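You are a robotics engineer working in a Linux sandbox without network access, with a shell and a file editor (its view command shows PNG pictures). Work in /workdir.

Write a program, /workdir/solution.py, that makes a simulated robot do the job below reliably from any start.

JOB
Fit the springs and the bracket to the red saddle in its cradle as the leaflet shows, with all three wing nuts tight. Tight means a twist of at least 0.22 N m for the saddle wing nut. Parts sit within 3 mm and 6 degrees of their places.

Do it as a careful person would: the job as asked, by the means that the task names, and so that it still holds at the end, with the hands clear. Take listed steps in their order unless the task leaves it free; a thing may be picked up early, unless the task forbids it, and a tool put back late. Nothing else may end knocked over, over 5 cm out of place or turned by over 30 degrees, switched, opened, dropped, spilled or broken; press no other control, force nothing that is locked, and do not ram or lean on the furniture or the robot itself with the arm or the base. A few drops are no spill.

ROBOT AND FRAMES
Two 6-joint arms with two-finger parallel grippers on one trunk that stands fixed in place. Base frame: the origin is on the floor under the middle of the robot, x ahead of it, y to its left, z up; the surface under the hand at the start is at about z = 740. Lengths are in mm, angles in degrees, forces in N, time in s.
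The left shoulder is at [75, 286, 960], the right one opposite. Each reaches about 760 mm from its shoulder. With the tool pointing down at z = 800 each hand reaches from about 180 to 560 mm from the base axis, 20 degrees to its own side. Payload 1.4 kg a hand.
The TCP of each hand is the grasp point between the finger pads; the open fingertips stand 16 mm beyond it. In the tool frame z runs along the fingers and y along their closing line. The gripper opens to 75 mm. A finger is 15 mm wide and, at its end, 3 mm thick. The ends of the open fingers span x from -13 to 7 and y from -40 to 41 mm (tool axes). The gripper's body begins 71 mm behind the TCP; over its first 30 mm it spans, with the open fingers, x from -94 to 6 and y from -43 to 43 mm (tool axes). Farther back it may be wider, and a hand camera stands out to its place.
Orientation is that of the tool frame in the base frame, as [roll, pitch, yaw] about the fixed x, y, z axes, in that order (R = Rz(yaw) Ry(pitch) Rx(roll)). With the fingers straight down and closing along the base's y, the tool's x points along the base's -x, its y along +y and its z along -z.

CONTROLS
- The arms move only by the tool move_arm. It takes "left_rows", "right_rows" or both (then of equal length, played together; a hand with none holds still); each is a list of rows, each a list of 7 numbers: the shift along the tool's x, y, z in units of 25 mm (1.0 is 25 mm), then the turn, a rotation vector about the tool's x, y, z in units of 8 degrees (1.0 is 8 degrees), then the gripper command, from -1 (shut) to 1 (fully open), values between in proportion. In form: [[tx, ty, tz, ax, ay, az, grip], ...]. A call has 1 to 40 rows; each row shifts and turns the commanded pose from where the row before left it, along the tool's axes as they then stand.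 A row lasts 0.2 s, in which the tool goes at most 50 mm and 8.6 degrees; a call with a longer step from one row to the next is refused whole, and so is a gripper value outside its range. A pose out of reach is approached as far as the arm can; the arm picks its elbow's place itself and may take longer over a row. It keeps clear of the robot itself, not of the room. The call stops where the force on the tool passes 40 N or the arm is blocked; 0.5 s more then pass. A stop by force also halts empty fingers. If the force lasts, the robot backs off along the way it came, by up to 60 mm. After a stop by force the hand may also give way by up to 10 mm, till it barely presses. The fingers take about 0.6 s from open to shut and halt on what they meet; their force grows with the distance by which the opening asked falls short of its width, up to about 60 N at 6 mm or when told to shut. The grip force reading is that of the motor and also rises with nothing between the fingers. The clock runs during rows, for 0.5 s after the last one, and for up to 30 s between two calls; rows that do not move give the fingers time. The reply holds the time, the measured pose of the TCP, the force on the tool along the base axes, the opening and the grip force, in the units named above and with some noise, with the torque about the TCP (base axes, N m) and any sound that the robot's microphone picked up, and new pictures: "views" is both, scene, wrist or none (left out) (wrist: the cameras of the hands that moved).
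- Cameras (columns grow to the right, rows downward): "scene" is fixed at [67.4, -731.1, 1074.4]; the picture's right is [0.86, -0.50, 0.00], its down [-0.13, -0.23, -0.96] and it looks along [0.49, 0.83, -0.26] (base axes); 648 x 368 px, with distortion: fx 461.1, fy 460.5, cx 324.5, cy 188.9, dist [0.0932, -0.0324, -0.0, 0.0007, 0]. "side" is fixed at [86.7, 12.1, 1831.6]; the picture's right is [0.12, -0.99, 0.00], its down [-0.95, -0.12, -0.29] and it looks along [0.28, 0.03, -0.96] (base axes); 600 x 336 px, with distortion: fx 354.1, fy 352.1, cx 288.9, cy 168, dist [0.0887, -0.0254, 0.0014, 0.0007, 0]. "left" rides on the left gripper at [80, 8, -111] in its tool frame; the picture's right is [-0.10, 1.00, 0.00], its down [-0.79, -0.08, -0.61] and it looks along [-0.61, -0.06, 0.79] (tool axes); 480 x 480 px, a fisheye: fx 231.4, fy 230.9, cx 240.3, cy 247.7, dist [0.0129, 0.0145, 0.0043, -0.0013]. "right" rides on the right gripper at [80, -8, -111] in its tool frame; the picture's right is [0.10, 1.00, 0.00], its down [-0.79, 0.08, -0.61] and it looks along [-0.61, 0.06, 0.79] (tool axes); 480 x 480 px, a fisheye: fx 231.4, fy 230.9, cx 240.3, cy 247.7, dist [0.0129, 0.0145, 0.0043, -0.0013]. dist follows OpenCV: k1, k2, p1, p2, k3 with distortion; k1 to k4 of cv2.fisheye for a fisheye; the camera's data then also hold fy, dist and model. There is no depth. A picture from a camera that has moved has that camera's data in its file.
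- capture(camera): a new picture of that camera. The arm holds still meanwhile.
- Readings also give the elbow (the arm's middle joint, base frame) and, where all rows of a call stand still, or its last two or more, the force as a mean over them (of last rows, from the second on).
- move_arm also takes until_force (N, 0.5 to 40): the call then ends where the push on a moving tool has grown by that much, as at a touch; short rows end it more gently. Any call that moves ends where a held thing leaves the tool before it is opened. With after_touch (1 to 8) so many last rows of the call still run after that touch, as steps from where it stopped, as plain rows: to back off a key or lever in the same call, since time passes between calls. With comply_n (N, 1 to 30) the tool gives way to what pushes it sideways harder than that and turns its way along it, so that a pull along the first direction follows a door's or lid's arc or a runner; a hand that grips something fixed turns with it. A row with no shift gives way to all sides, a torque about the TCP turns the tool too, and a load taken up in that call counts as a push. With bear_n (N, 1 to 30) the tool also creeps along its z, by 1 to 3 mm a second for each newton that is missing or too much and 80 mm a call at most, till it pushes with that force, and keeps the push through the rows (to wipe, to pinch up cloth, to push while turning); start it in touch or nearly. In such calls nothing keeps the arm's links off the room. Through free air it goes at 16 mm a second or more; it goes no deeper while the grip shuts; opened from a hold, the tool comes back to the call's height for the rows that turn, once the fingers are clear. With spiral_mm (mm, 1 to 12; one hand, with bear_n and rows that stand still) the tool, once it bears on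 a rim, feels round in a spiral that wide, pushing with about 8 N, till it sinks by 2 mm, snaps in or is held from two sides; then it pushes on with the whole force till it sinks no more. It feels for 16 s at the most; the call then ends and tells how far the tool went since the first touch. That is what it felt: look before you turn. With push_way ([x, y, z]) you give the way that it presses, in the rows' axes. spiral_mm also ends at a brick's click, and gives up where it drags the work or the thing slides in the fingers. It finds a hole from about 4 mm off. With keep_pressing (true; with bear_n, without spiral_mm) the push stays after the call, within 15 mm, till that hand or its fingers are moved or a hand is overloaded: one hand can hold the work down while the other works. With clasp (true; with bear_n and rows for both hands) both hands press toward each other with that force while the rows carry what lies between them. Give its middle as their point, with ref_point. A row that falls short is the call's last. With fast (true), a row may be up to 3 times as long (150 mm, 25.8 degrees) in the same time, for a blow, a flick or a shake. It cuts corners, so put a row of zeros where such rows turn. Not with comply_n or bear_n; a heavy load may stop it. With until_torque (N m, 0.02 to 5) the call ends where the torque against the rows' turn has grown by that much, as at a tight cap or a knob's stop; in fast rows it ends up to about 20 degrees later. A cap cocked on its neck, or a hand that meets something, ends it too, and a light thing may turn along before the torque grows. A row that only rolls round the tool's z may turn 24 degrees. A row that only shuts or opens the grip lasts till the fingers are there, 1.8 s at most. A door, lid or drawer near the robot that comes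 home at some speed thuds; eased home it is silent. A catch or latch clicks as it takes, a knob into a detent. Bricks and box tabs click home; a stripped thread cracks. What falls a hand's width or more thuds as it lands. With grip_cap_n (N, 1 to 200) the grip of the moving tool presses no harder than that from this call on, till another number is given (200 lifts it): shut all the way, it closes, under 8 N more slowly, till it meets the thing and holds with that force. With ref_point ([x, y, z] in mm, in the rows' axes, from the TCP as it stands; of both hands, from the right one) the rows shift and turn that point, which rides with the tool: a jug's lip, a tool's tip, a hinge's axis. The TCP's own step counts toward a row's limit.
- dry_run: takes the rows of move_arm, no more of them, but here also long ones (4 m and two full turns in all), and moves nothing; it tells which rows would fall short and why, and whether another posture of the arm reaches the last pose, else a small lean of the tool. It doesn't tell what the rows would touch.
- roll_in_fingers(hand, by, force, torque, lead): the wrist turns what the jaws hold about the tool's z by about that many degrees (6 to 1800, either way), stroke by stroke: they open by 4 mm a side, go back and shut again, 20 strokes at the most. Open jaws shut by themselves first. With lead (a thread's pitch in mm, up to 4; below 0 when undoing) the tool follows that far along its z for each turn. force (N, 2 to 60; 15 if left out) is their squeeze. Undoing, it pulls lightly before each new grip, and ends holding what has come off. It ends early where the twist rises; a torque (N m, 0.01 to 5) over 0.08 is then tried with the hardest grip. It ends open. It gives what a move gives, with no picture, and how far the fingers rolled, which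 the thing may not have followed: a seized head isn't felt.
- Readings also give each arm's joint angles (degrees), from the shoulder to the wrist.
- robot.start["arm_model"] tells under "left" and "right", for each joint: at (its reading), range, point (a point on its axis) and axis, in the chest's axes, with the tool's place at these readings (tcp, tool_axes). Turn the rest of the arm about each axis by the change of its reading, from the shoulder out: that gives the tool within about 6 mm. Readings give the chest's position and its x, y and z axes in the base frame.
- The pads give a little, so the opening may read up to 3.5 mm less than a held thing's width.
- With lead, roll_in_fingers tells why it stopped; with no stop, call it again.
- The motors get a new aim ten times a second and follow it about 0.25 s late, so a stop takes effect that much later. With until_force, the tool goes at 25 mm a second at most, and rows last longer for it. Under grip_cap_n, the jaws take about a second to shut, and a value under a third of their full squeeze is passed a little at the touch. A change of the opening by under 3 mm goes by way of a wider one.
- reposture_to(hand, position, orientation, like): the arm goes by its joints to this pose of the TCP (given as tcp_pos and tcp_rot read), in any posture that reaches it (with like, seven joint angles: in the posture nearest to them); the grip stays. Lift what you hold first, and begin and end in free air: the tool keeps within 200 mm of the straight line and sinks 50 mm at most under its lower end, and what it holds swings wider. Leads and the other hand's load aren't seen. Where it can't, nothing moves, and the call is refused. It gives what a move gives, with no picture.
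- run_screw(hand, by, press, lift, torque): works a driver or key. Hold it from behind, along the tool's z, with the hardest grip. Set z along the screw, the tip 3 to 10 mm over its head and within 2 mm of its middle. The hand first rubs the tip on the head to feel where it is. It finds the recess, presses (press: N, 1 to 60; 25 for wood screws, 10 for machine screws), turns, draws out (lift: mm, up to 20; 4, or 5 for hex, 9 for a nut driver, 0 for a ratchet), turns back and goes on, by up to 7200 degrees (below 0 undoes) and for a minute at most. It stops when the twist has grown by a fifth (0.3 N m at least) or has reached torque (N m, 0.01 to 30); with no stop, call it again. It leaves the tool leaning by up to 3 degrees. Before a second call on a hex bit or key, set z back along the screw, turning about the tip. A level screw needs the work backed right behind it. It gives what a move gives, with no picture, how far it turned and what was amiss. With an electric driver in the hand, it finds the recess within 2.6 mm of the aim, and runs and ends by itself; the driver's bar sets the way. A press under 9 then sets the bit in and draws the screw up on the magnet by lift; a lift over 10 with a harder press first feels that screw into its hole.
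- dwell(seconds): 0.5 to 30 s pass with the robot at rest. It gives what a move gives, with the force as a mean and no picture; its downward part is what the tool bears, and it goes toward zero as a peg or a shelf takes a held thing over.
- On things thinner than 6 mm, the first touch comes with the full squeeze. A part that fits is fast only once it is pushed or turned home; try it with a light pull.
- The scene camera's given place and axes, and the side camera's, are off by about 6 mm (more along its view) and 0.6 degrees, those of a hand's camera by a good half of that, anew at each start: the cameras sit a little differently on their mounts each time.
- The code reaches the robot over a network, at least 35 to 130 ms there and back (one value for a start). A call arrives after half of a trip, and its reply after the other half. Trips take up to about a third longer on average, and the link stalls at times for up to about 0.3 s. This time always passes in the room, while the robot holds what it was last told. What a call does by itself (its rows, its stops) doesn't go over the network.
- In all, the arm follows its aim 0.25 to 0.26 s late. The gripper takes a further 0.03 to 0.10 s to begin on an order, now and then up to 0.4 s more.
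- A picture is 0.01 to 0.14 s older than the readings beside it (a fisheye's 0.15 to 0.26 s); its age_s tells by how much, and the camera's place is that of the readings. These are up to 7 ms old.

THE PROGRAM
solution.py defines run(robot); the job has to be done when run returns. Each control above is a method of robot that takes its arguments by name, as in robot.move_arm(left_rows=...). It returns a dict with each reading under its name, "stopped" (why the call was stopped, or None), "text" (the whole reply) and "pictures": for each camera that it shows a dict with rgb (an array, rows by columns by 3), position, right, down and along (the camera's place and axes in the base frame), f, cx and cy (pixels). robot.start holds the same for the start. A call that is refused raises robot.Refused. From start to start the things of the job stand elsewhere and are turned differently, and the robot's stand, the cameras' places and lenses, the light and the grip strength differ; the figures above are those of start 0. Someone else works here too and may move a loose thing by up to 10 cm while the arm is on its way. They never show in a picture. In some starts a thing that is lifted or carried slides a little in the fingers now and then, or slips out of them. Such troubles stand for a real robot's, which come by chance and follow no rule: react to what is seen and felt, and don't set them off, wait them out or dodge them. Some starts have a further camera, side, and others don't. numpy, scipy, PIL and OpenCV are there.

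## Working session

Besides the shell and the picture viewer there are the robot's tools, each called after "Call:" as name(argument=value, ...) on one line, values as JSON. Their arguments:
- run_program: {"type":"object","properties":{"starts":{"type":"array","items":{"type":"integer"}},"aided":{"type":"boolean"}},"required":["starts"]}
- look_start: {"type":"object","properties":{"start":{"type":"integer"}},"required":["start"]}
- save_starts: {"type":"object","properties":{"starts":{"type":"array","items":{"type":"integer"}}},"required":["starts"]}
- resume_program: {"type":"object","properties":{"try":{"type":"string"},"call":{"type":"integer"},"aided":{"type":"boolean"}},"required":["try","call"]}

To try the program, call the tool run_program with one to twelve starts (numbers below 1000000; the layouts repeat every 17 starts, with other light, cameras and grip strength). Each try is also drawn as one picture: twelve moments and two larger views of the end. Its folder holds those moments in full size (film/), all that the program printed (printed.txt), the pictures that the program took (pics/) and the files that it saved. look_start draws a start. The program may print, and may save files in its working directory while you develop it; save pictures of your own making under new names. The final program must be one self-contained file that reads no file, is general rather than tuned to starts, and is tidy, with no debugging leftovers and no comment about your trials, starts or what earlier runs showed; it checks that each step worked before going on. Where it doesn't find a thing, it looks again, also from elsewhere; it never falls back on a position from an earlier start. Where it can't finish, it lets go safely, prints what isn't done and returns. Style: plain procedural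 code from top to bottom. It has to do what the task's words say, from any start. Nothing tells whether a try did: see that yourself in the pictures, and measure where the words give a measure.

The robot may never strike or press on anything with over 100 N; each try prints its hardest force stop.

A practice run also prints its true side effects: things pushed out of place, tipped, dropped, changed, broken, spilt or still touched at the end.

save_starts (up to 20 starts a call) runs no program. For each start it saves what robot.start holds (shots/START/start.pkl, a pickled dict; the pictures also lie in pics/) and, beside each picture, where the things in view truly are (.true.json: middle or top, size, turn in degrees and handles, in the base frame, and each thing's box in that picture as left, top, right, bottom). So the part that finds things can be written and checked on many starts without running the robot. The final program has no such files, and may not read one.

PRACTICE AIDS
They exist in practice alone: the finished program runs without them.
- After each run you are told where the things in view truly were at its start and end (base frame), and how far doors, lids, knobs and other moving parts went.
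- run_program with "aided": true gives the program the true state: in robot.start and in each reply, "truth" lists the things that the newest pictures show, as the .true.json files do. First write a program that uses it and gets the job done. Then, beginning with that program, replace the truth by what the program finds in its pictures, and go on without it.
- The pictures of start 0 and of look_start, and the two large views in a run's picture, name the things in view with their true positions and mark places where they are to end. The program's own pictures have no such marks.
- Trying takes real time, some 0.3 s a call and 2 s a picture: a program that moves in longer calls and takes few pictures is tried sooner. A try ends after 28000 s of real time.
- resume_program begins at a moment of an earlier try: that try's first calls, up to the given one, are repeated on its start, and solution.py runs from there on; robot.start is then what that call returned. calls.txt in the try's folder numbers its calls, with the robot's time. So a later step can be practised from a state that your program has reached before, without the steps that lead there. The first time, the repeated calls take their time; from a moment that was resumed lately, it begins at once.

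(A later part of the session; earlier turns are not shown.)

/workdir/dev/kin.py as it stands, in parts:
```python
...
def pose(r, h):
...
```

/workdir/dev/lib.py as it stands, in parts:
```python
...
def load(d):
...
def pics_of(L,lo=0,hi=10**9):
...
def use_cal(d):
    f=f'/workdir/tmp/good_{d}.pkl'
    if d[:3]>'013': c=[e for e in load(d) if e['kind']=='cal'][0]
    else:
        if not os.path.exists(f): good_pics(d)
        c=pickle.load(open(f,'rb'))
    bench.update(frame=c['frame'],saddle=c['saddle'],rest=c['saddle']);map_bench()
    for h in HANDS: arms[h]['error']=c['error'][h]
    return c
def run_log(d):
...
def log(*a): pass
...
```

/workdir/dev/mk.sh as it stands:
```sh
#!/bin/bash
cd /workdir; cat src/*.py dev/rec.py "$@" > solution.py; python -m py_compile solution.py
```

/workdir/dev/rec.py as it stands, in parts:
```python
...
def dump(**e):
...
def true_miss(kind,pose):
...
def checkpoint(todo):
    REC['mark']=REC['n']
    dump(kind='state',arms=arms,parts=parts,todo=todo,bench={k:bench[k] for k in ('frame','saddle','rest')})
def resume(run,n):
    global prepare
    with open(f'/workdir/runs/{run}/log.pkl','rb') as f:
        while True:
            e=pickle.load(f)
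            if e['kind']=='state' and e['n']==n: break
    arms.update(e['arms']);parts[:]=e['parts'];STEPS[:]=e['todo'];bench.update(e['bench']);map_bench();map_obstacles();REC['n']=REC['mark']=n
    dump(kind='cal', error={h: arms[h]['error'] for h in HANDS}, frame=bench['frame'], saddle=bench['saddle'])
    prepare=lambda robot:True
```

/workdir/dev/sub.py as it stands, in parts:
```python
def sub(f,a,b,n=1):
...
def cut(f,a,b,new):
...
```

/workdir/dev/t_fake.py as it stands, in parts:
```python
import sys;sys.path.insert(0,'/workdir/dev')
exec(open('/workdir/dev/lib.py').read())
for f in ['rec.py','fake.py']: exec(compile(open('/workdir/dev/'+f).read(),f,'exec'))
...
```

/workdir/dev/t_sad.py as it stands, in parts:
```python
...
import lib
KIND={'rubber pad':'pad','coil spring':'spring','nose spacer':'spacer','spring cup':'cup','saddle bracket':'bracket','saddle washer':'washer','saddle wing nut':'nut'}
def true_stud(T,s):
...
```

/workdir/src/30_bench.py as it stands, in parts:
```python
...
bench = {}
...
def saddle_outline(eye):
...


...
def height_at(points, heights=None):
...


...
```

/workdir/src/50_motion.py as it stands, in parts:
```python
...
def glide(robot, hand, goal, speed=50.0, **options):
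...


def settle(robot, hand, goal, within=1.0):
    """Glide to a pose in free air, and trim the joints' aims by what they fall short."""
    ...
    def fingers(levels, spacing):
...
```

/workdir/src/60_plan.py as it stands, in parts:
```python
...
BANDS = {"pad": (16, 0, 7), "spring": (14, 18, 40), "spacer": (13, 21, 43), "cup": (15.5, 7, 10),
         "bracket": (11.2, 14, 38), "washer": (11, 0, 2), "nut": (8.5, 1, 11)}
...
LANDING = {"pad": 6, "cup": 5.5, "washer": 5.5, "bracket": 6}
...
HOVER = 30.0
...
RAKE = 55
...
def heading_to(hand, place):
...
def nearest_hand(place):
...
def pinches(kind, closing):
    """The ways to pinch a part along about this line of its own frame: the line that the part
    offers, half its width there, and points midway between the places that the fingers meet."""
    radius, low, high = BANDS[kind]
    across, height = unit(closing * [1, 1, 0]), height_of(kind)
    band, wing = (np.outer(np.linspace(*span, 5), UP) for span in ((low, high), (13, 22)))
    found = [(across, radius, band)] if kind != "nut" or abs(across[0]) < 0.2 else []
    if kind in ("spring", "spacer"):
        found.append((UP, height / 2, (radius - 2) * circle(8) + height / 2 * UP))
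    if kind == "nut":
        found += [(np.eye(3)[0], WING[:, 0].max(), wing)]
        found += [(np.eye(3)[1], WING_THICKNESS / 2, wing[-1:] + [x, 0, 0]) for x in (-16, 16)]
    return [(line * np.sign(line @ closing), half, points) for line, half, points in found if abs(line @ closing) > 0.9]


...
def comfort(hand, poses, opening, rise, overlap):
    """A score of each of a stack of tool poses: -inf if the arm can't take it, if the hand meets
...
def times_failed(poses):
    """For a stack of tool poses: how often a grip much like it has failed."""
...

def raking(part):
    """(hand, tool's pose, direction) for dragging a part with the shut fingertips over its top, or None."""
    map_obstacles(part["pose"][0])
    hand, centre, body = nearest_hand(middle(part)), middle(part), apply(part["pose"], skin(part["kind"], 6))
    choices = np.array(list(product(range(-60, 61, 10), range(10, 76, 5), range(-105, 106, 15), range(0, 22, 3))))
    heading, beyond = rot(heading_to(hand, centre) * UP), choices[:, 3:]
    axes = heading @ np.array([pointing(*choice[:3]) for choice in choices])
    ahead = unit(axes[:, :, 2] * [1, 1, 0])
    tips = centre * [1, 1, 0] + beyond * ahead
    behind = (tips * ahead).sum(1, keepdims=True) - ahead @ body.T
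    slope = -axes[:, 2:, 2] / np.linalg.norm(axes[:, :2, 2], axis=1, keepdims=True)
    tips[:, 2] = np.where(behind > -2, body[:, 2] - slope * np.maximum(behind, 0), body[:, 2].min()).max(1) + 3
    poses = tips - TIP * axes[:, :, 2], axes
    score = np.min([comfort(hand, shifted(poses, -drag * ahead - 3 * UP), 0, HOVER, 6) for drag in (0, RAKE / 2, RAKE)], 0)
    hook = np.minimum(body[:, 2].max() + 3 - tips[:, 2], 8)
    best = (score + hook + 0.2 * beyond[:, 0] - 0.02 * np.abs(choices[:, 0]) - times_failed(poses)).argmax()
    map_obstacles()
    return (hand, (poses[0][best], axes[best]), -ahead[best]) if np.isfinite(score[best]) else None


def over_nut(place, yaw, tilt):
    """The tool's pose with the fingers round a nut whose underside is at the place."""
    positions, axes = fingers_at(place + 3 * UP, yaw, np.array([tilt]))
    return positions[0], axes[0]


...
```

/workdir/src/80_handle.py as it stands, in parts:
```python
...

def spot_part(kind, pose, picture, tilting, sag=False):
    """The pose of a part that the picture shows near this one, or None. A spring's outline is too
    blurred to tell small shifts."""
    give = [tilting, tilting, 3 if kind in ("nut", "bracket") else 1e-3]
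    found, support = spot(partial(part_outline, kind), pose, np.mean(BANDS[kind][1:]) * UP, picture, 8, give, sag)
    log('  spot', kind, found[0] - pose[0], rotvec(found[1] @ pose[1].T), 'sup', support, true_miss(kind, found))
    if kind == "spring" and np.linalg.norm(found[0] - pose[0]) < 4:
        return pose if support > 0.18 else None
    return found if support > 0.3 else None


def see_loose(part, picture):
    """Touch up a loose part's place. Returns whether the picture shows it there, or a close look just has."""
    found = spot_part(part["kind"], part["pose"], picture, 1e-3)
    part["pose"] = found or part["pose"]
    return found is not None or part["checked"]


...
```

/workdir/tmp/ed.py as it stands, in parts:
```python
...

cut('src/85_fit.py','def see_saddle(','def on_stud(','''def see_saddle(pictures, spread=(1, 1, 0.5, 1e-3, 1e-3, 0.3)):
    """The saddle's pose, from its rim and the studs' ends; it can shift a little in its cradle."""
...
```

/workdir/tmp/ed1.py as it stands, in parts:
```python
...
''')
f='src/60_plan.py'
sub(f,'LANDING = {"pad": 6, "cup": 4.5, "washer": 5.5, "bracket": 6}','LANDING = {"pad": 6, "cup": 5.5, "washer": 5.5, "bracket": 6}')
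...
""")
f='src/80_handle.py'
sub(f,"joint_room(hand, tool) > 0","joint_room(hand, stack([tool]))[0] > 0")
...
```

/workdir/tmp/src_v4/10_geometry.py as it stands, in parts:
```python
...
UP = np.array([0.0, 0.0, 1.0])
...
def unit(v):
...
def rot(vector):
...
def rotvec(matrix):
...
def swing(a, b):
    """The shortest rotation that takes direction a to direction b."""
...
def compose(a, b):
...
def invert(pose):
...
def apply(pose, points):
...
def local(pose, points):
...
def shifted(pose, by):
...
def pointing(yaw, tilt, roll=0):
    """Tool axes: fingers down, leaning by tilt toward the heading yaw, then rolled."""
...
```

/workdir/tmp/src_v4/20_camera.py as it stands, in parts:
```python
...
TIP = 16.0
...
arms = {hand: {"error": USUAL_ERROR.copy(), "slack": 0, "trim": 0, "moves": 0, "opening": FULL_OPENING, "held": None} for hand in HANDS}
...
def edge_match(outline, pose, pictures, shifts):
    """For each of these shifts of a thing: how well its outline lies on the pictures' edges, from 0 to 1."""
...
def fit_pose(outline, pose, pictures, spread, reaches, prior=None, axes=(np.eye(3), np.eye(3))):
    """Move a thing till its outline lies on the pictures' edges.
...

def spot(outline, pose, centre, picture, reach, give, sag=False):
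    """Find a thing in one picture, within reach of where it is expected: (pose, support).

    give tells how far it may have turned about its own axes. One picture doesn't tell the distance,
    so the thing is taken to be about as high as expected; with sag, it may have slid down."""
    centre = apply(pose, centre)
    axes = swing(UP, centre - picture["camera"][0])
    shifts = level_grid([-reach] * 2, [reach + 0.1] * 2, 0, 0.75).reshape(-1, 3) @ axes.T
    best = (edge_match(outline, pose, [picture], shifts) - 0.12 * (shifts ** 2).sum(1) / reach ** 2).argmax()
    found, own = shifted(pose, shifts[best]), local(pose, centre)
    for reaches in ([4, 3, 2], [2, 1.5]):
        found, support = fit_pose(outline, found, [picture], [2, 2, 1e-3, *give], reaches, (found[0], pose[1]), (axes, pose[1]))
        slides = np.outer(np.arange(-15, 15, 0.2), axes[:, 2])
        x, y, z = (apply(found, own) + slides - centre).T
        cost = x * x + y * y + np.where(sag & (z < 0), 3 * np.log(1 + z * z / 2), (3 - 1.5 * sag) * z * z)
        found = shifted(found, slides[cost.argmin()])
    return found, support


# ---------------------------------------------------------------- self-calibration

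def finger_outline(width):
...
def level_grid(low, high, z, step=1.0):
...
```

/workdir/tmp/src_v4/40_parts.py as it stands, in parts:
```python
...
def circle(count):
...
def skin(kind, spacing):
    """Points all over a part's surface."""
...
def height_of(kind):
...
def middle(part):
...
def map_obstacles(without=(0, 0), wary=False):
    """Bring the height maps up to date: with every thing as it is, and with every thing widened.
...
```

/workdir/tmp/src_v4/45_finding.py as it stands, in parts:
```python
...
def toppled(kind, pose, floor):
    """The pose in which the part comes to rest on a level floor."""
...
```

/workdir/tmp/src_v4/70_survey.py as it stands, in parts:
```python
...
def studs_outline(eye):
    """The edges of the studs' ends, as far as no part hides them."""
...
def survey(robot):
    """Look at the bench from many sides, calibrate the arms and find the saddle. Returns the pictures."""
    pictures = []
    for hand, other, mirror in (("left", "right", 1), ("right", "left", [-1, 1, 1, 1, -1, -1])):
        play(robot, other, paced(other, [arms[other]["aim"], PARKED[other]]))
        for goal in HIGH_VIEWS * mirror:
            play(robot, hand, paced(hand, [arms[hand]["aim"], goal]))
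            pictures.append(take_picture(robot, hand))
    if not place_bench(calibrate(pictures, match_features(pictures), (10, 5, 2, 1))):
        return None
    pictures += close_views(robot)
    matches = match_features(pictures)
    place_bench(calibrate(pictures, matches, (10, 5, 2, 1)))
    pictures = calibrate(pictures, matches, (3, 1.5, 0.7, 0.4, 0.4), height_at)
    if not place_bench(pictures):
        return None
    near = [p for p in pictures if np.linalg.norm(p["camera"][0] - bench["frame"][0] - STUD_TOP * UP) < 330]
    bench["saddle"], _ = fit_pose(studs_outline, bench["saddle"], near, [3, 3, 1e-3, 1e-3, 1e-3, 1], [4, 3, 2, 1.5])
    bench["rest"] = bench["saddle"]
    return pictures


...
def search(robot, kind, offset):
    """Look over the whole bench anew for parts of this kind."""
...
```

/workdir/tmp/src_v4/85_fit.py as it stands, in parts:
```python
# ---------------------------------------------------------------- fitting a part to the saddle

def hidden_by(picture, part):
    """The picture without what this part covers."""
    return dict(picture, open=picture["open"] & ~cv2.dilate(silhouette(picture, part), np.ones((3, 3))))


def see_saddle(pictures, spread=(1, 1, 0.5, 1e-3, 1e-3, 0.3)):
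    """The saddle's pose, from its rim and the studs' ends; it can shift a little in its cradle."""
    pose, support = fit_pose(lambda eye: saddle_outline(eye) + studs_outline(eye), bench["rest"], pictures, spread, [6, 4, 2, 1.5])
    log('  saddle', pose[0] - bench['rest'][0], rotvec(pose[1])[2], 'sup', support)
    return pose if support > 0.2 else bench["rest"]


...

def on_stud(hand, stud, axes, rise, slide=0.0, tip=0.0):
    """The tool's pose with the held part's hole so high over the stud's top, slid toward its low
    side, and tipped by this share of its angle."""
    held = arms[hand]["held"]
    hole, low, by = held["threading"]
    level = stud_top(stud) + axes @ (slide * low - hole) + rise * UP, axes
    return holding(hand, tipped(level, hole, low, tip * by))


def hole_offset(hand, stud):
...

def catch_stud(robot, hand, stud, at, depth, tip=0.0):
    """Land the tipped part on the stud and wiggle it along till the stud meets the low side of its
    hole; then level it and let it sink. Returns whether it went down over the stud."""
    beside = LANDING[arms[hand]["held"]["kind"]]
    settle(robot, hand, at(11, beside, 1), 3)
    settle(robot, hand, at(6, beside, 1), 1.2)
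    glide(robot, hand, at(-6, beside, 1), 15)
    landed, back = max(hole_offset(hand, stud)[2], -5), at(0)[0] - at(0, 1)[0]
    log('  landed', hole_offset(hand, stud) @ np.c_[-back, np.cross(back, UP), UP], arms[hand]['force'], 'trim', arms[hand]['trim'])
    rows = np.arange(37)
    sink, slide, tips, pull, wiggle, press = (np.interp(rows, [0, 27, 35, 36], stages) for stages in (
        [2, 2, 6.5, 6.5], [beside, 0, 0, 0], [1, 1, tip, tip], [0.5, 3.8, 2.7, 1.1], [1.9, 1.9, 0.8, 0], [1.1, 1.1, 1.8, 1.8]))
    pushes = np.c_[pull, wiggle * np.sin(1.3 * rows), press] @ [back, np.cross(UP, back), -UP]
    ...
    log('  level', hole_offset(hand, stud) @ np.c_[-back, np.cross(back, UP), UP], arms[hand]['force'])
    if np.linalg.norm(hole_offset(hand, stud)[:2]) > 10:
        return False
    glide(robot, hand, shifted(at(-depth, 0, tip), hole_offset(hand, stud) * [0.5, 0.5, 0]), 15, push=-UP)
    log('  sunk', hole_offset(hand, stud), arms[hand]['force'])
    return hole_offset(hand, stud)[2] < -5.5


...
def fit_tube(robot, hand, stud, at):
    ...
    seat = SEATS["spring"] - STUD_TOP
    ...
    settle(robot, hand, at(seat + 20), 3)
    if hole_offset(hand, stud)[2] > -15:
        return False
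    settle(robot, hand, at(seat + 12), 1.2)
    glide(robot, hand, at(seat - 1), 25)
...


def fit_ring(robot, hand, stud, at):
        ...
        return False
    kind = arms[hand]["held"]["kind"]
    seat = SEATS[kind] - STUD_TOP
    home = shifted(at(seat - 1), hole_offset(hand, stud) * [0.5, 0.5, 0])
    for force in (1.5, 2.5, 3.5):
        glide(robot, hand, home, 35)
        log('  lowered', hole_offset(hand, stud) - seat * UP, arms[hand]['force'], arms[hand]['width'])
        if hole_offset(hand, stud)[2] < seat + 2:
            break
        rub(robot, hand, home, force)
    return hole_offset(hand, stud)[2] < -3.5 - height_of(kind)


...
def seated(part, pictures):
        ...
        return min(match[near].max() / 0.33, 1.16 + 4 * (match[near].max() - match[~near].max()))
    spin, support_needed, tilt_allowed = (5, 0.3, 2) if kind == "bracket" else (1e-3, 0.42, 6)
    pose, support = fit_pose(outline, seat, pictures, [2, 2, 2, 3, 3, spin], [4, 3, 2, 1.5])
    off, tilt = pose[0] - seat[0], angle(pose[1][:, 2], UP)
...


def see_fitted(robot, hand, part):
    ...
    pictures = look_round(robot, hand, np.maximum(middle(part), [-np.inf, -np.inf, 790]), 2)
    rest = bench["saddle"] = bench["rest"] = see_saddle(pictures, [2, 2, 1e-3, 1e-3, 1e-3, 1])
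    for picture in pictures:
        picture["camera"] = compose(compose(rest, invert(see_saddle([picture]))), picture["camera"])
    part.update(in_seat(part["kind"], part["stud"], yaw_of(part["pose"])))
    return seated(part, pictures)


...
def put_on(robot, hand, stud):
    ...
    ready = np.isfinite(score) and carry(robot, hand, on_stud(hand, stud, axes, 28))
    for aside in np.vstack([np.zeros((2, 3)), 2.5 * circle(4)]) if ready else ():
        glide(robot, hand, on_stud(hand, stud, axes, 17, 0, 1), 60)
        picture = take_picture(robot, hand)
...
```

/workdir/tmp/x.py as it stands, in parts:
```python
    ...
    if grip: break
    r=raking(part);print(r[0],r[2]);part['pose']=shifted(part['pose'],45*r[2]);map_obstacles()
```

```bash
cd /workdir && export OMP_NUM_THREADS=1 OPENBLAS_NUM_THREADS=1 && cat dev/spots.py && python dev/spots.py 015 | cut -c1-170 | awk 'NR<=90'
```

```text
import sys,re,glob,numpy as np
def vec(l,i=1): return np.array(re.findall(r'\[([^\]]*)\]',l)[i].replace(',',' ').split(),float)
n=0
for d in sorted(sum((glob.glob(f'runs/{a}*') for a in sys.argv[1:]),[])):
    prev=''
    for l in open(d+'/log.txt'):
        if '  spot' in l:
            n+=1;s=vec(l);t=vec(l,-1) if 'TRUE' in l else np.zeros(3);sup=float(re.search(r'sup (\S+)',l)[1])
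            if np.linalg.norm(s)>3.5 or np.linalg.norm(t)>5.5 or sup<.3: print(d[-3:],l.split()[0][1:],'loose' if 'PLAN' in prev else 'lift' if 'lifted' in prev else 'put',l.split()[3],s.round().astype(int).tolist(),sup,l[l.find('TRUE')+5:].strip() if 'TRUE' in l else '')
        prev=l
print(n)
238 253 lift spring [0, 0, 2] 0.28 [-4, 1, -3] z763 t1/0
238 400 loose cup [1, -1, 0] 0.07 [27, -40, 0] z749 t0/0
238 492 lift washer [-3, -2, -3] 0.35 [-21, 2, -7] z749 t0/1
238 595 lift washer [1, -4, 2] 0.59 [-1, -1, -2] z774 t1/1
239 275 loose spacer [1, -1, 0] 0.3 [-3, 0, 6] z737 t69/90
239 283 lift spacer [-1, 1, 3] 0.36 [-2, -1, 2] z762 t70/90
239 363 lift spacer [1, 1, 4] 0.6 [-1, 0, -3] z769 t84/89
240 126 lift pad [0, 0, -1] 0.73 [-6, 0, -2] z770 t1/1
240 172 loose pad [1, 0, 0] 0.84 [-6, 0, -1] z749 t0/0
240 180 lift pad [-1, 0, 0] 0.78 [-6, 0, -1] z770 t1/1
240 269 loose spring [0, -1, 0] 0.42 [-5, 3, 0] z740 t0/0
240 276 lift spring [0, -1, 1] 0.43 [-5, 2, -3] z765 t1/0
240 297 loose spacer [0, 0, 0] 0.61 [-7, 0, 1] z740 t0/0
240 305 lift spacer [0, 0, 1] 0.71 [-7, 1, -3] z766 t0/0
240 343 loose cup [1, 1, 0] 0.1 [-4, 52, 0] z740 t0/0
240 393 loose cup [1, -1, 0] 0.78 [-6, 1, 0] z739 t6/4
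240 402 lift cup [0, -1, -1] 0.58 [-6, 2, -2] z758 t7/5
240 470 loose bracket [3, -3, 1] 0.54 [-3, 1, 5] z740 t3/0
240 480 put bracket [0, 0, 0] 0.7 [-5, -2, 2] z839 t14/15
240 622 lift washer [0, -1, 1] 0.6 [-5, 0, -3] z762 t6/1
240 887 loose nut [1, -2, 0] 0.71 [-6, 3, -1] z740 t0/0
240 895 lift nut [0, -1, 0] 0.66 [-6, 3, -2] z766 t1/0
240 916 put nut [0, 4, 0] 0.56 [-1, -2, 0] z838 t0/0
240 1038 loose nut [4, -2, 0] 0.57 [-10, 4, 0] z734 t120/119
240 1047 lift nut [-2, 1, -1] 0.66 [-9, 3, -1] z762 t119/118
240 1065 loose nut [-1, -1, 0] 0.64 [-6, 1, 0] z749 t0/0
240 1073 lift nut [0, 0, 0] 0.69 [-6, 1, -1] z776 t0/0
242 95 loose pad [-2, 5, 2] 0.3 [1, -4, -2] z749 t0/0
242 106 loose pad [-4, -2, -1] 0.32 [3, 1, 0] z749 t0/0
242 291 lift spring [0, 0, -4] 0.25 [0, 2, 2] z766 t0/0
242 537 lift washer [2, 3, 2] 0.54 [1, 0, 0] z773 t4/1
244 88 loose pad [-3, -3, -1] 0.82 [-1, 1, 0] z749 t0/0
244 370 loose cup [-3, -2, -1] 0.66 [0, 2, 1] z749 t0/0
244 426 put bracket [2, -3, 2] 0.25 [-4, 4, -3] z829 t15/14
244 541 loose washer [4, -3, 0] 0.74 [-5, 3, 0] z749 t0/0
244 553 lift washer [0, -1, 0] 0.75 [-10, 8, -2] z769 t2/1
244 791 put nut [0, 1, -10] 0.39 [-6, 2, 10] z835 t0/0
244 804 put nut [-2, -3, 0] 0.43 [-4, 5, 9] z848 t0/0
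244 817 put nut [-1, 1, -3] 0.36 [-4, 4, 12] z848 t1/0
244 828 put nut [0, 1, -8] 0.39 [-4, 3, 21] z850 t0/0
244 839 put nut [-1, 1, -1] 0.35 [-2, 2, 22] z859 t1/0
244 1006 loose nut [-1, 3, -1] 0.75 [-1, 1, 0] z749 t0/0
246 104 lift pad [-2, -1, -4] 0.07 [-4, 5, -28] z749 t0/1
246 629 lift nut [2, -4, 0] 0.41 [-2, 5, 0] z774 t2/1
246 632 put nut [-1, 0, -4] 0.47 [-2, 5, 5] z839 t1/0
246 643 put nut [2, 1, 1] 0.53 [-4, 3, 3] z838 t1/0
246 655 put nut [0, 0, 0] 0.53 [-4, 3, 3] z841 t1/0
246 671 put nut [2, 2, 2] 0.51 [-6, 1, 0] z837 t1/1
246 683 put nut [-3, 2, -2] 0.55 [-3, -1, 2] z844 t1/0
250 131 put pad [0, 0, 0] 0.35 [-4, -2, -4] z825 t23/24
250 311 loose pad [3, 0, 2] 0.44 [-7, -2, -2] z740 t0/0
250 320 lift pad [0, 2, 0] 0.22 [-7, -4, -4] z757 t1/0
250 407 put spring [0, 0, 0] 0.3 [-5, -4, -1] z844 t0/1
250 427 loose spring [2, -1, 2] 0.26 [-5, 0, -2] z740 t0/0
250 438 lift spring [0, 0, 0] 0.12 [-2, 0, 7] z790 t2/2
250 532 lift cup [0, 0, 0] 0.58 [-5, 4, 0] z781 t1/2
250 785 lift nut [-4, -1, 0] 0.44 [2, 1, -1] z767 t1/0
250 788 put nut [-1, 4, -1] 0.73 [-2, 0, -2] z838 t1/0
253 424 loose bracket [4, 2, 0] 0.85 [-2, -3, 0] z740 t0/0
253 488 loose washer [3, -2, 0] 0.66 [-4, 2, 0] z749 t0/0
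253 499 lift washer [0, 0, 0] 0.7 [-7, 8, -2] z781 t2/2
254 307 lift spacer [1, -3, 2] 0.61 [-1, 0, -1] z775 t1/1
675
```

```bash
cd /workdir && export OMP_NUM_THREADS=1 OPENBLAS_NUM_THREADS=1 && cat > dev/mk_held.py <<'E'
# held-part pictures with the reconstructed prior pose -> tmp/held_RUN.pkl
import sys,re;sys.path.insert(0,'dev')
from lib import *
KIND={'rubber pad':'pad','coil spring':'spring','nose spacer':'spacer','spring cup':'cup','saddle bracket':'bracket','saddle washer':'washer','saddle wing nut':'nut'}
def vec(l,i=1): return np.array(re.findall(r'\[([^\]]*)\]',l)[i].replace(',',' ').split(),float)
for d in sorted(sum((glob.glob(f'runs/{a}*') for a in sys.argv[1:]),[])):
    L=run_log(d[5:]);E={e['n']:e for e in L if e['kind']=='pic'};del L;prev='';out=[];ax=None
    for l in open(d+'/log.txt'):
        if 'PLAN' in l: direct=' True ' in l;ax=None
        if '  spot' in l and 'PLAN' not in prev and direct:
            n=int(l[1:].split()[0]);kind=l.split()[3];p=pics_of([E[n]])[0]
            if ax is None:
                y=p['tool'][1][:,1];ax=p['tool'][1].T@rot((np.degrees(np.arctan2(y[1],y[0]))-90)*UP)
            if 'TRUE' in l and kind!='bracket':
                t=min((t for t in p['truth'] if KIND.get(t['name'])==kind),key=lambda t:np.linalg.norm(t['centre']-p['tool'][0]))
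                A=p['tool'][1]@ax;c=t['centre']-vec(l,-1)-vec(l);pose=c-A[:,2]*height_of(kind)/2,A
                h=compose(invert(p['tool']),pose);h[0][1]=0
                out.append(dict(n=n,kind=kind,e=E[n],hold=h,true=np.array(t['centre']),sup=float(re.search(r'sup (\S+)',l)[1]),miss=vec(l,-1),put='lifted' not in prev))
        prev=l
    pickle.dump(out,open(f'tmp/held_{d[5:]}.pkl','wb'))
E
python dev/mk_held.py 015; ls -la tmp/held_* | head -3
python - <<'E'
import sys;sys.path.insert(0,'dev')
from sub import sub,cut
cut('src/20_camera.py','def spot(','\n# ---------------------------------------------------------------- self-cal','''def spot(outline, pose, centre, picture, reach, give, held=False):
    """Find a thing in one picture, within reach of where it is expected: (pose, support).

    give tells how far it may have turned about its own axes. One picture doesn't tell the distance, so
    the thing is taken to be about as high as expected. A held thing may have slid down between the fingers."""
    centre = apply(pose, centre)
    axes = swing(UP, centre - picture["camera"][0])
    shifts = level_grid([-reach] * 2, [reach + 0.1] * 2, 0, 0.75).reshape(-1, 3) @ axes.T
    unlikely = 0.12 * (shifts ** 2).sum(1) / reach ** 2 + 0.01 * held * (shifts @ picture["tool"][1][:, 1]) ** 2
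    best = (edge_match(outline, pose, [picture], shifts) - unlikely).argmax()
    found, own = shifted(pose, shifts[best]), local(pose, centre)
    for reaches in ([4, 3, 2], [2, 1.5]):
        found, support = fit_pose(outline, found, [picture], [2, 2, 1e-3, *give], reaches, (found[0], pose[1]), (axes, pose[1]))
        slides = np.outer(np.arange(-15, 15, 0.2), axes[:, 2])
        x, y, z = (apply(found, own) + slides - centre).T
        cost = x * x + y * y + np.where(held & (z < 0), 3 * np.log(1 + z * z / 2), (3 - 1.5 * held) * z * z)
        found = shifted(found, slides[cost.argmin()])
    return found, support

''')
cut('src/80_handle.py','def spot_part(','\ndef see_loose','''def spot_part(kind, pose, picture, tilting, held=False):
    """The pose of a part that the picture shows near this one, or None. A nut may have turned, and
    a spring's outline is too blurred to tell small shifts."""
    give = [tilting, tilting, 3 if kind in ("nut", "bracket") else 1e-3]
    fits = []
    for spin in range(-30, 31, 15) if kind == "nut" else [0]:
        found, support = spot(partial(part_outline, kind), (pose[0], pose[1] @ rot(spin * UP)),
                              np.mean(BANDS[kind][1:]) * UP, picture, 8, give, held)
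        shift = np.linalg.norm(found[0] - pose[0])
        fits.append((support - 0.002 * abs(spin) - 0.03 * max(shift - 4, 0), shift, found))
    support, shift, found = max(fits, key=lambda fit: fit[0])
    log('  spot', kind, found[0] - pose[0], rotvec(found[1] @ pose[1].T), 'sup', support, true_miss(kind, found))
    if kind == "spring" and shift < 4:
        return pose if support > 0.18 else None
    return found if support > 0.3 else None

''')
E
cat > dev/t_held.py <<'E'
import sys,re;sys.path.insert(0,'dev')
from lib import *
import lib
lib.true_miss=lambda *a:''
LG=[];lib.log=lambda *a:LG.append(a)
N=0
for f in sorted(glob.glob('tmp/held_*.pkl')):
    use_cal(f[9:-4])
    for c in pickle.load(open(f,'rb')):
        p=pics_of([c['e']])[0];pose=compose(p['tool'],c['hold']);kind=c['kind']
        r=spot_part(kind,pose,p,1e-3,True);a=LG[-1];N+=1
        miss=c['true']-apply(r or pose,height_of(kind)/2*UP)
        if np.linalg.norm(miss-c['miss'])>1.8 or r is None or abs(a[3][2])>8: print(f[-7:-4],c['n'],kind,'put' if c['put'] else 'lift','old',c['miss'],c['sup'],'new',miss.round(1),round(a[5],2),'shift',a[2].round(1),'spin',round(a[3][2]),'NONE'*(r is None))
print(N)
E
python dev/t_held.py
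```

```text
-rw-r--r-- 1 agent agent 21541502 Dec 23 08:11 tmp/held_015_start238.pkl
-rw-r--r-- 1 agent agent 12507884 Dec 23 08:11 tmp/held_015_start239.pkl
-rw-r--r-- 1 agent agent 23626173 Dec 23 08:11 tmp/held_015_start240.pkl
238 179 pad put old [-1.  1. -1.] 0.37 new [-2.2 -1.  -0.8] 0.44 shift [ 0.5  0.9 -0.1] spin 0 
238 226 spring put old [-2. -1. -2.] 0.3 new [-0.1 -0.9 -0.5] 0.3 shift [ 1.9 -0.6  1.5] spin 0 
238 270 spring lift old [-1.  1.  1.] 0.49 new [-1.9  0.  -0.3] 0.49 shift [-0.6 -0.9 -0.6] spin 0 
238 273 spring put old [-1.  0.  1.] 0.6 new [-2.3 -0.2 -0.3] 0.6 shift [-1.2  0.5 -1. ] spin 0 
238 659 nut lift old [-3.  0. -2.] 0.49 new [-2.9 -0.3 -1.8] 0.49 shift [ 0.2 -0.2 -0. ] spin -12 
238 663 nut put old [ 0.  0. -1.] 0.61 new [-0.1 -0.5 -1.4] 0.59 shift [0.1 0.4 0.3] spin -12 
238 867 nut lift old [-1.  0. -1.] 0.43 new [-1.6  0.3 -0.9] 0.44 shift [0.6 0.2 0.2] spin -11 
238 870 nut put old [0. 0. 0.] 0.46 new [-0.1 -0.3 -0.1] 0.35 shift [-0.   0.4  0. ] spin -13 
238 882 nut put old [-2.  0. -1.] 0.45 new [-1.5 -0.4 -0.6] 0.36 shift [-0.4  0.4 -0.3] spin -14 
240 748 nut lift old [-2.  0. -1.] 0.66 new [-1.8  0.2 -0.9] 0.57 shift [-0.3 -0.3 -0.4] spin 12 
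240 751 nut put old [ 0. -3.  0.] 0.63 new [-0.1 -2.8 -0.1] 0.61 shift [ 0.1 -0.2  0.1] spin 13 
240 912 nut lift old [-1.  3.  0.] 0.41 new [-2.5  0.4 -0.9] 0.39 shift [ 0.8 -0.3  0.4] spin -12 
240 916 nut put old [-1. -2.  0.] 0.56 new [-0.3 -2.   0. ] 0.44 shift [0.2 0.6 0.3] spin -14 
240 930 nut put old [ 0. -2.  0.] 0.47 new [-0.2 -1.9 -0.1] 0.45 shift [0.3 0.  0.2] spin -12 
240 1073 nut lift old [-6.  1. -1.] 0.69 new [-5.9  0.7 -1. ] 0.63 shift [-0.6  0.1 -0.3] spin 11 
240 1077 nut put old [-3. -1.  0.] 0.54 new [-3.7 -0.8 -0. ] 0.4 shift [ 0.6 -0.4 -0.2] spin 14 
242 615 nut lift old [ 0.  0. -1.] 0.55 new [ 0.3 -0.2 -1.1] 0.42 shift [-0.2  0.1  0.2] spin -32 
242 619 nut put old [-1.  0. -1.] 0.78 new [-1.2 -0.3 -1.3] 0.68 shift [0.2 0.2 0.3] spin -30 
242 864 nut lift old [-1.  0. -1.] 0.65 new [-0.8 -0.1 -0.9] 0.56 shift [ 0.   0.3 -0.1] spin -12 
242 867 nut put old [-2.  0. -1.] 0.72 new [-1.6  0.  -0.9] 0.64 shift [-0.6  0.  -0.2] spin -11 
242 1009 nut lift old [-1. -1.  0.] 0.7 new [-0.7 -0.5 -0.2] 0.45 shift [-0.2 -0.5  0.2] spin -28 
244 225 spring put old [ 0. -2. -1.] 0.43 new [ 1.4 -1.7  0.1] 0.4 shift [ 0.3  0.5 -0.4] spin 0 
244 777 nut lift old [ 1. -1.  0.] 0.39 new [ 0.6 -0.6 -0.1] 0.55 shift [-0.2 -0.  -0.2] spin 17 
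244 780 nut put old [1. 1. 0.] 0.47 new [ 0.4  0.2 -0.2] 0.62 shift [-0.   0.2 -0.1] spin 17 
244 791 nut put old [-6.  2. 10.] 0.39 new [-6.3  2.1  0.4] 0.22 shift [ -0.6  -0.4 -10.1] spin -13 NONE
244 804 nut put old [-4.  5.  9.] 0.43 new [-4.8  2.6  9.2] 0.42 shift [-1.2 -0.2 -0.5] spin -14 
244 817 nut put old [-4.  4. 12.] 0.36 new [-5.7  2.3  9.2] 0.4 shift [-0.3 -0.4 -0. ] spin -14 
244 828 nut put old [-4.  3. 21.] 0.39 new [-7.3  2.7 11.6] 0.35 shift [ 2.2 -1.5  1.3] spin -14 
244 874 nut lift old [ 1. -1. -1.] 0.62 new [ 1.1 -0.7 -1. ] 0.52 shift [ 0. -0.  0.] spin 11 
244 878 nut put old [ 2. -1.  0.] 0.69 new [ 1.7 -1.1 -0.2] 0.66 shift [0.3 0.3 0.2] spin 10 
244 889 nut put old [ 1. -1.  0.] 0.68 new [ 0.6 -1.2 -0.2] 0.63 shift [0.2 0.2 0.1] spin 11 
244 1014 nut lift old [-2.  0.  0.] 0.62 new [-1.8  0.   0. ] 0.6 shift [0.3 0.  0. ] spin -11 
244 1017 nut put old [0. 0. 1.] 0.66 new [ 0.1 -0.2  1. ] 0.64 shift [-0.2  0.3 -0.1] spin -11 
246 104 pad lift old [ -4.   5. -28.] 0.07 new [ -5.5   3.9 -31.7] 0.02 shift [-0.1  0.4 -4.8] spin 0 NONE
246 629 nut lift old [-2.  5.  0.] 0.41 new [-0.6  0.4 -0.8] 0.54 shift [0.7 0.3 0.4] spin -12 
246 632 nut put old [-2.  5.  5.] 0.47 new [-1.   0.6  0.1] 0.68 shift [1.3 0.7 0.8] spin -12 
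246 643 nut put old [-4.  3.  3.] 0.53 new [-2.8 -1.2  1.9] 0.48 shift [3.6 2.4 2.4] spin 14 
246 655 nut put old [-4.  3.  3.] 0.53 new [-2.9 -1.   1.7] 0.61 shift [1.7 1.  1.2] spin -13 
246 671 nut put old [-6.  1.  0.] 0.51 new [-2.4 -1.   0.8] 0.5 shift [1.4 1.  1. ] spin -14 
246 683 nut put old [-3. -1.  2.] 0.55 new [-2.8 -0.3  1.5] 0.52 shift [-0.5 -1.2 -1.1] spin -13 
246 805 nut lift old [-1.  1. -1.] 0.54 new [-0.7  0.8 -1. ] 0.51 shift [ 0.1 -0.1  0. ] spin -11 
246 808 nut put old [-1.  0.  0.] 0.65 new [-1.  -0.1  0. ] 0.57 shift [-0.1 -0.2 -0. ] spin -11 
246 1009 nut lift old [ 0.  0. -1.] 0.48 new [-0.2  0.1 -1.2] 0.47 shift [0.3 0.2 0.3] spin -11 
246 1012 nut put old [0. 0. 0.] 0.66 new [-0.3  0.  -0.2] 0.63 shift [ 0.3 -0.1  0.3] spin -11 
247 560 nut lift old [-1.  1.  0.] 0.54 new [-0.9  0.6 -0. ] 0.55 shift [ 0. -0.  0.] spin -12 
247 563 nut put old [0. 0. 0.] 0.8 new [-0.1 -0.2 -0.2] 0.7 shift [0.1 0.2 0.1] spin -11 
247 951 nut lift old [-2.  0.  0.] 0.61 new [-1.6 -0.  -0.2] 0.6 shift [-0.1 -0.  -0. ] spin -16 
247 954 nut put old [-1.  1.  0.] 0.65 new [-0.4  0.5 -0.4] 0.61 shift [0.2 0.1 0.2] spin -14 
250 140 pad put old [-2. -3. -2.] 0.37 new [-3.3 -1.7 -2. ] 0.38 shift [ 0.6 -0.5 -0.4] spin 0 
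250 379 pad put old [-1. -1. -1.] 0.39 new [-1.8  0.1 -1.4] 0.25 shift [-0.  -0.2 -0.2] spin 0 NONE
250 785 nut lift old [ 2.  1. -1.] 0.44 new [-1.5  0.3 -0.3] 0.56 shift [-0.6  0.2 -0.3] spin -2 
250 1140 nut lift old [-3.  2. -1.] 0.48 new [-3.8  1.3 -0.8] 0.4 shift [ 0.1  0.3 -0.7] spin -16 
250 1143 nut put old [-2.  0. -1.] 0.54 new [-1.9  0.  -0.8] 0.49 shift [ 0.2 -0.  -0.2] spin 12 
253 212 spring put old [-2. -1. -2.] 0.33 new [-0.5 -0.2 -0.8] 0.35 shift [0.7 0.6 0.3] spin 0 
253 576 nut lift old [-1.  1. -1.] 0.61 new [-0.9  1.  -0.9] 0.61 shift [-0.4  0.7 -0.5] spin -11 
253 579 nut put old [ 2. -1.  0.] 0.7 new [ 1.4 -1.1 -0.3] 0.72 shift [0.4 0.5 0.3] spin -11 
253 701 nut put old [1. 0. 0.] 0.55 new [ 0.8 -2.8  0.1] 0.42 shift [ 0.1  2.2 -0.1] spin 13 
253 887 nut lift old [ 1.  0. -1.] 0.61 new [ 0.9 -0.2 -1.2] 0.57 shift [0.  0.2 0.1] spin 13 
253 890 nut put old [ 1. -1. -1.] 0.5 new [ 1.  -1.2 -1. ] 0.52 shift [-0.1  0.1 -0.1] spin 13 
254 198 spring put old [ 0. -1. -1.] 0.39 new [ 2.4 -1.6  0.8] 0.37 shift [ 2.8 -0.5  2.1] spin 0 
254 686 nut lift old [-1.  1.  1.] 0.6 new [-1.   1.1  1. ] 0.57 shift [ 0.1  0.2 -0.3] spin -12 
254 691 nut put old [-1. -1.  0.] 0.83 new [-1.1 -1.1 -0.2] 0.8 shift [0.  0.1 0.1] spin -13 
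254 931 nut lift old [-1.  0. -1.] 0.64 new [-0.8 -0.3 -1. ] 0.62 shift [-0.5  0.4 -0.2] spin -12 
254 934 nut put old [ 0.  0. -1.] 0.71 new [-0.1 -0.3 -1. ] 0.67 shift [-0.1  0.  -0.1] spin -11 
254 1119 nut lift old [-1.  0. -2.] 0.54 new [-1.5 -0.5 -1.9] 0.5 shift [-0.1  0.  -0.1] spin 10 
254 1124 nut put old [-2.  0. -3.] 0.43 new [-2.2 -0.  -3.1] 0.41 shift [0.  0.2 0.2] spin 12 
326
```

```bash
cd /workdir && export OMP_NUM_THREADS=1 OPENBLAS_NUM_THREADS=1 && python - <<'E'
import sys;sys.path.insert(0,'dev')
from sub import sub,cut
sub('src/80_handle.py','''    give = [tilting, tilting, 3 if kind in ("nut", "bracket") else 1e-3]
    fits = []
''','''    give, fits = [tilting, tilting, {"nut": 6, "bracket": 3}.get(kind, 1e-3)], []
''')
sub('src/60_plan.py','abs(across[0]) < 0.2','abs(across[0]) < 0.1')
sub('src/70_survey.py','''    bench["rest"] = bench["saddle"]
''','''    bench["home"] = bench["rest"] = bench["saddle"]
''')
cut('src/85_fit.py','def see_saddle(','\ndef on_stud','''def see_saddle(pictures, known, spread=(0.8, 0.8, 0.5, 1e-3, 1e-3, 0.25)):
    """The saddle's pose near the known one, from its rim and the studs' ends; it can shift a little in its cradle."""
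    pose, support = fit_pose(lambda eye: saddle_outline(eye) + studs_outline(eye), known, pictures, spread, [12, 9, 6, 4, 2, 1.5])
    log('  saddle', pose[0] - known[0], rotvec(pose[1])[2], 'sup', support)
    return pose if support > 0.2 else known


def see_stud(hand, picture):
    """Find the studs anew, as this hand sees them from here past the part that it holds."""
    held = arms[hand]["held"]
    part = {"kind": held["kind"], "pose": compose(picture["tool"], held["hold"])}
    bench["saddle"] = see_saddle([hidden_by(picture, part)], bench["rest"])

''')
sub('src/85_fit.py','''    rest = bench["saddle"] = bench["rest"] = see_saddle(pictures, [2, 2, 1e-3, 1e-3, 1e-3, 1])
    for picture in pictures:
        picture["camera"] = compose(compose(rest, invert(see_saddle([picture]))), picture["camera"])
''','''    position, axes = see_saddle(pictures, bench["home"], [2, 2, 1, 1e-3, 1e-3, 0.7])
    rest = bench["saddle"] = bench["rest"] = position * [1, 1, 0], axes
    for picture in pictures:
        picture["camera"] = compose(compose(rest, invert(see_saddle([picture], rest))), picture["camera"])
''')
sub('src/85_fit.py','''    beside = LANDING[arms[hand]["held"]["kind"]]
    settle(robot, hand, at(11, beside, 1), 3)
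    settle(robot, hand, at(6, beside, 1), 1.2)
    glide(robot, hand, at(-6, beside, 1), 15)
''','''    kind = arms[hand]["held"]["kind"]
    for beside in (LANDING[kind], LANDING[kind] + 3):
        settle(robot, hand, at(11, beside, 1), 3)
        settle(robot, hand, at(6, beside, 1), 1.2)
        glide(robot, hand, at(-6, beside, 1), 15)
        if hole_offset(hand, stud)[2] < 0.9:
            break
        log('  high', hole_offset(hand, stud))
''')
sub('src/85_fit.py','''    if np.linalg.norm(hole_offset(hand, stud)[:2]) > 10:
        return False
''','''    if not over_stud(hand, stud, -5, 10):
        return False
''')
sub('src/85_fit.py','''    return hole_offset(hand, stud)[2] < -5.5
''','''    return over_stud(hand, stud, min(3.5 + height_of(kind), 9))
''')
sub('src/85_fit.py','''    return hole_offset(hand, stud)[2] < -3.5 - height_of(kind)
''','''    return over_stud(hand, stud, 3.5 + height_of(kind))
''')
sub('src/85_fit.py','''def catch_stud(''','''def over_stud(hand, stud, depth, aside=7.5):
    """Whether the held part's hole is more than so deep under the stud's top, and less than so far beside it."""
    offset = hole_offset(hand, stud)
    return offset[2] < -depth and np.linalg.norm(offset[:2]) < aside


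def catch_stud(''')
sub('src/85_fit.py','''    if hole_offset(hand, stud)[2] > -15:
        return False
''','''    if not over_stud(hand, stud, 15, 10):
        return False
''')
sub('src/85_fit.py','''    spin, support_needed, tilt_allowed = (5, 0.3, 2) if kind == "bracket" else (1e-3, 0.42, 6)
''','''    spin, tilt_allowed = (5, 2) if kind == "bracket" else (1e-3, 6)
    support_needed = 0.28 if kind in ("pad", "bracket") else 0.42
''')
sub('src/85_fit.py','''    for aside in np.vstack([np.zeros((2, 3)), 2.5 * circle(4)]) if ready else ():
''','''    low = axes @ held["threading"][1]
    for aside in ASIDES @ [low, np.cross(UP, low)] if ready else ():
''')
sub('src/85_fit.py','''fitting a part to the saddle
''','''fitting a part to the saddle
# How far the aim is moved from one attempt to the next: toward the tipped part's low side, and across.
ASIDES = np.array([(0, 0), (0, 0), (1, 2.5), (1, -2.5), (3, 0), (-2.5, 0)])

''')
cut('src/60_plan.py','def raking(','\ndef over_nut','''def free_run(body, way):
    """How far these points of a part can slide this way before they meet a step."""
    paths = body + np.arange(0, RAKE, 3)[:, None, None] * way
    sunk = (height_at(paths, bench["ground"]) - paths[..., 2]).max(1)
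    return 3 * np.cumprod(sunk < max(sunk[0], 0) + 3).sum()


def raking(part):
    """(hand, tool's pose, direction) for dragging a part with the shut fingertips over its top, or None."""
    map_obstacles(part["pose"][0])
    hand, centre, body = nearest_hand(middle(part)), middle(part), apply(part["pose"], skin(part["kind"], 6))
    bearings = np.arange(-60, 61, 10)
    choices = np.array(list(product(bearings, range(10, 76, 5), range(-105, 106, 15), range(0, 28, 3))))
    heading, beyond = rot(heading_to(hand, centre) * UP), choices[:, 3:]
    gains = [free_run(body, -heading @ way) * way[0] for way in rot(np.outer(bearings, UP))[:, :, 0]]
    axes = heading @ np.array([pointing(*choice[:3]) for choice in choices])
    ahead = unit(axes[:, :, 2] * [1, 1, 0])
    tips = centre * [1, 1, 0] + beyond * ahead
    behind = (tips * ahead).sum(1, keepdims=True) - ahead @ body.T
    slope = -axes[:, 2:, 2] / np.linalg.norm(axes[:, :2, 2], axis=1, keepdims=True)
    tips[:, 2] = np.where(behind > -2, body[:, 2] - slope * np.maximum(behind, 0), body[:, 2].min()).max(1) + 3
    poses = tips - TIP * axes[:, :, 2], axes
    score = np.min([comfort(hand, shifted(poses, -drag * ahead - 3 * UP), 0, HOVER, 6) for drag in (0, RAKE / 2, RAKE)], 0)
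    hook = np.minimum(body[:, 2].max() + 3 - tips[:, 2], 8) + 0.2 * np.minimum(beyond[:, 0], 21)
    gain = np.interp(choices[:, 0], bearings, 0.1 * np.array(gains) - 0.01 * np.abs(bearings))
    best = (score + hook + gain - times_failed(poses)).argmax()
    map_obstacles()
    return (hand, (poses[0][best], axes[best]), -ahead[best]) if np.isfinite(score[best]) else None

''')
sub('dev/rec.py',"('frame','saddle','rest')","('frame','saddle','rest','home')")
sub('dev/rec.py',"bench.update(e['bench']);","bench.update({'home':e['bench']['rest'],**e['bench']});")
sub('dev/lib.py',"rest=c['saddle'])","rest=c['saddle'],home=c['saddle'])")
sub('dev/t_plan.py',"part['pose']=shifted(part['pose'],45*r[2]);","part['pose']=shifted(part['pose'],45*r[2]);part['pose']=toppled(kind,part['pose'],height_at(middle(part)));")
E
grep -h RAKE runs/01[345]*/log.txt | cut -c1-170; grep -n "def rot" -A4 src/10_geometry.py; python tmp/x.py | tail -n +2 | head -12
```

```text
[181 420] RAKE pad [486.98  72.55 764.5 ] [-20.22  51.73  79.96  30.4   14.31 -39.8 ] [  7.94 -12.73   3.5 ]
[126 329] RAKE pad [ 731.61 -230.67  746.5 ] [ 13.81  87.31  25.32  30.38  47.27 102.33] [ 10.77 -10.44   4.08]
[140 360] RAKE pad [ 729.86 -233.79  746.5 ] [ 13.59  85.52  29.02  28.5   47.28 102.37] [ 10.73 -10.49   4.08]
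[162 453] RAKE pad [ 732.5  -230.51  746.5 ] [ 9.84 79.71 36.16 15.13 13.75 -5.99] [ 8.98 -0.64  8.06]
[182 506] RAKE pad [ 723.44 -231.89  746.5 ] [ 14.09  77.6   45.77   5.26  25.96 -27.94] [ 8.73 -2.2   8.29]
[188 511] RAKE cup [686.23 -59.05 745.  ] [15.92 82.5  32.91 24.37 -5.44 85.31] [19.6   7.54  1.44] tilt 40.00
[326 856] RAKE nut [516.45  13.61 757.26] [-29.5   62.35  53.52  45.87  19.36  35.73] [ 0.82 -5.94 14.86] tilt 25.00
[404 1094] RAKE nut [430.01  -1.42 753.22] [ 29.26  42.16 116.25 -25.25 -24.63  22.76] [10.85 17.98  3.59] tilt 50.00
[90 231] RAKE pad [738.93 -82.57 746.5 ] [ 15.22  88.53  22.85  23.32 -25.23 -98.57] [6.05 6.66 8.  ] tilt 50.00
[107 293] RAKE nut [ 720.33 -145.79  751.5 ] [ 10.4   79.14  44.12   9.54 -27.29 -83.73] [15.32 14.36  5.94] tilt 55.00
[63 143] RAKE pad [ 792.91 -250.92  746.5 ] [  1.31  91.43  21.21  13.49 -26.37 -96.42] [12.46  8.35  4.1 ] tilt 55.00
[162 408] RAKE pad [ 740.86 -232.42  746.5 ] [ 14.82  85.66  31.82  22.19  51.   100.37] [ 6.44 -6.29  8.49] tilt 60.00
[573 1294] RAKE washer [412.67 -70.   748.65] [ 29.87  37.66 107.05  19.61   5.69  78.37] [11.69  2.72 -0.47] tilt 15.00
[173 427] RAKE pad [738.77 -82.97 746.5 ] [  15.22   88.43   26.1    20.14  -25.28 -113.17] [10.09 11.1   3.5 ] tilt 50.00
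[244 590] RAKE pad [ 794.69 -251.72  746.5 ] [  3.63  90.81  23.83   8.65 -16.72 -88.04] [16.47  7.25  2.04] tilt 55.00
[266 643] RAKE pad [ 793.2  -254.17  746.5 ] [  3.45  89.06  27.46   6.78 -16.72 -88.05] [16.5   7.2   2.05] tilt 55.00
[288 704] RAKE pad [ 783.01 -259.8   746.5 ] [  3.04  82.65  40.86  -0.18 -16.72 -88.06] [16.55  7.09  2.02] tilt 55.00
[122 286] RAKE pad [ 741.59 -232.47  746.5 ] [ 14.82  86.16  30.67  22.86  51.   100.22] [ 6.44 -6.29  8.43] tilt 60.00
21:def rot(vector):
22-    return cv2.Rodrigues(np.radians(np.array(vector, float)))[0]
23-
24-
25:def rotvec(matrix):
26-    return Rotation.from_matrix(matrix).as_rotvec(degrees=True)
27-
28-
29-def angle(a, b):
[379.48   0.98 747.59] [ -88.22 -189.34  747.59] [[-0.91 -0.4  -0.12]
 [-0.09 -0.09  0.99]
 [-0.41  0.91  0.04]]
0 []
[]
-inf FalseTraceback (most recent call last):
  File "/workdir/tmp/x.py", line 15, in <module>
    r=raking(part);print(r[0],r[2]);part['pose']=shifted(part['pose'],45*r[2]);map_obstacles()
  File "/workdir/src/60_plan.py", line 253, in raking
    gains = [free_run(body, -heading @ way) * way[0] for way in rot(np.outer(bearings, UP))[:, :, 0]]
                                                                ~~~^^^^^^^^^^^^^^^^^^^^^^^^
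  File "/workdir/src/10_geometry.py", line 22, in rot
    return cv2.Rodrigues(np.radians(np.array(vector, float)))[0]
           ~~~~~~~~~~~~~^^^^^^^^^^^^^^^^^^^^^^^^^^^^^^^^^^^^^
cv2.error: OpenCV(4.12.0) /io/opencv/modules/calib3d/src/calibration_base.cpp:131: error: (-2:Unspecified error) in function 'void cv::Rodrigues(cv::InputArray, cv::OutputArray, cv::OutputArray)'
> Input matrix must be 1x3 or 3x1 for a rotation vector, or 3x3 for a rotation matrix:
>     '((srcSz == Size(3, 1) || srcSz == Size(1, 3)) && srccn == 1) || (srcSz == Size(1, 1) && srccn == 3) || (srcSz == Size(3, 3) && srccn == 1)'
> where
>     'srcSz' is [3 x 13]
```

```bash
cd /workdir && export OMP_NUM_THREADS=1 OPENBLAS_NUM_THREADS=1 && python - <<'E'
import sys;sys.path.insert(0,'dev')
from sub import sub,cut
sub('src/60_plan.py','''    gains = [free_run(body, -heading @ way) * way[0] for way in rot(np.outer(bearings, UP))[:, :, 0]]
''','''    runs = [free_run(body, -heading @ rot(bearing * UP)[:, 0]) for bearing in bearings]
''')
sub('src/60_plan.py','0.1 * np.array(gains) - 0.01 * np.abs(bearings))','0.1 * np.cos(np.radians(bearings)) * np.add(runs, 10))')
E
python tmp/x.py | tail -n +2 | head -8; (python dev/t_plan.py 0 > tmp/p0.txt 2>&1 & python dev/t_plan.py 1 > tmp/p1.txt 2>&1; wait); cat tmp/p0.txt tmp/p1.txt | cut -c1-260
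```

```text
[379.48   0.98 747.59] [ -88.22 -189.34  747.59] [[-0.91 -0.4  -0.12]
 [-0.09 -0.09  0.99]
 [-0.41  0.91  0.04]]
0 []
[]
-inf False
left [-0.92  0.39  0.  ]
[338.09  18.64 747.59] [-129.61 -171.68  747.59] [[-0.91 -0.4  -0.12]
Still running in the background as job /tmp/bash_jobs.1000/020c476729ed (pid 8656).
```

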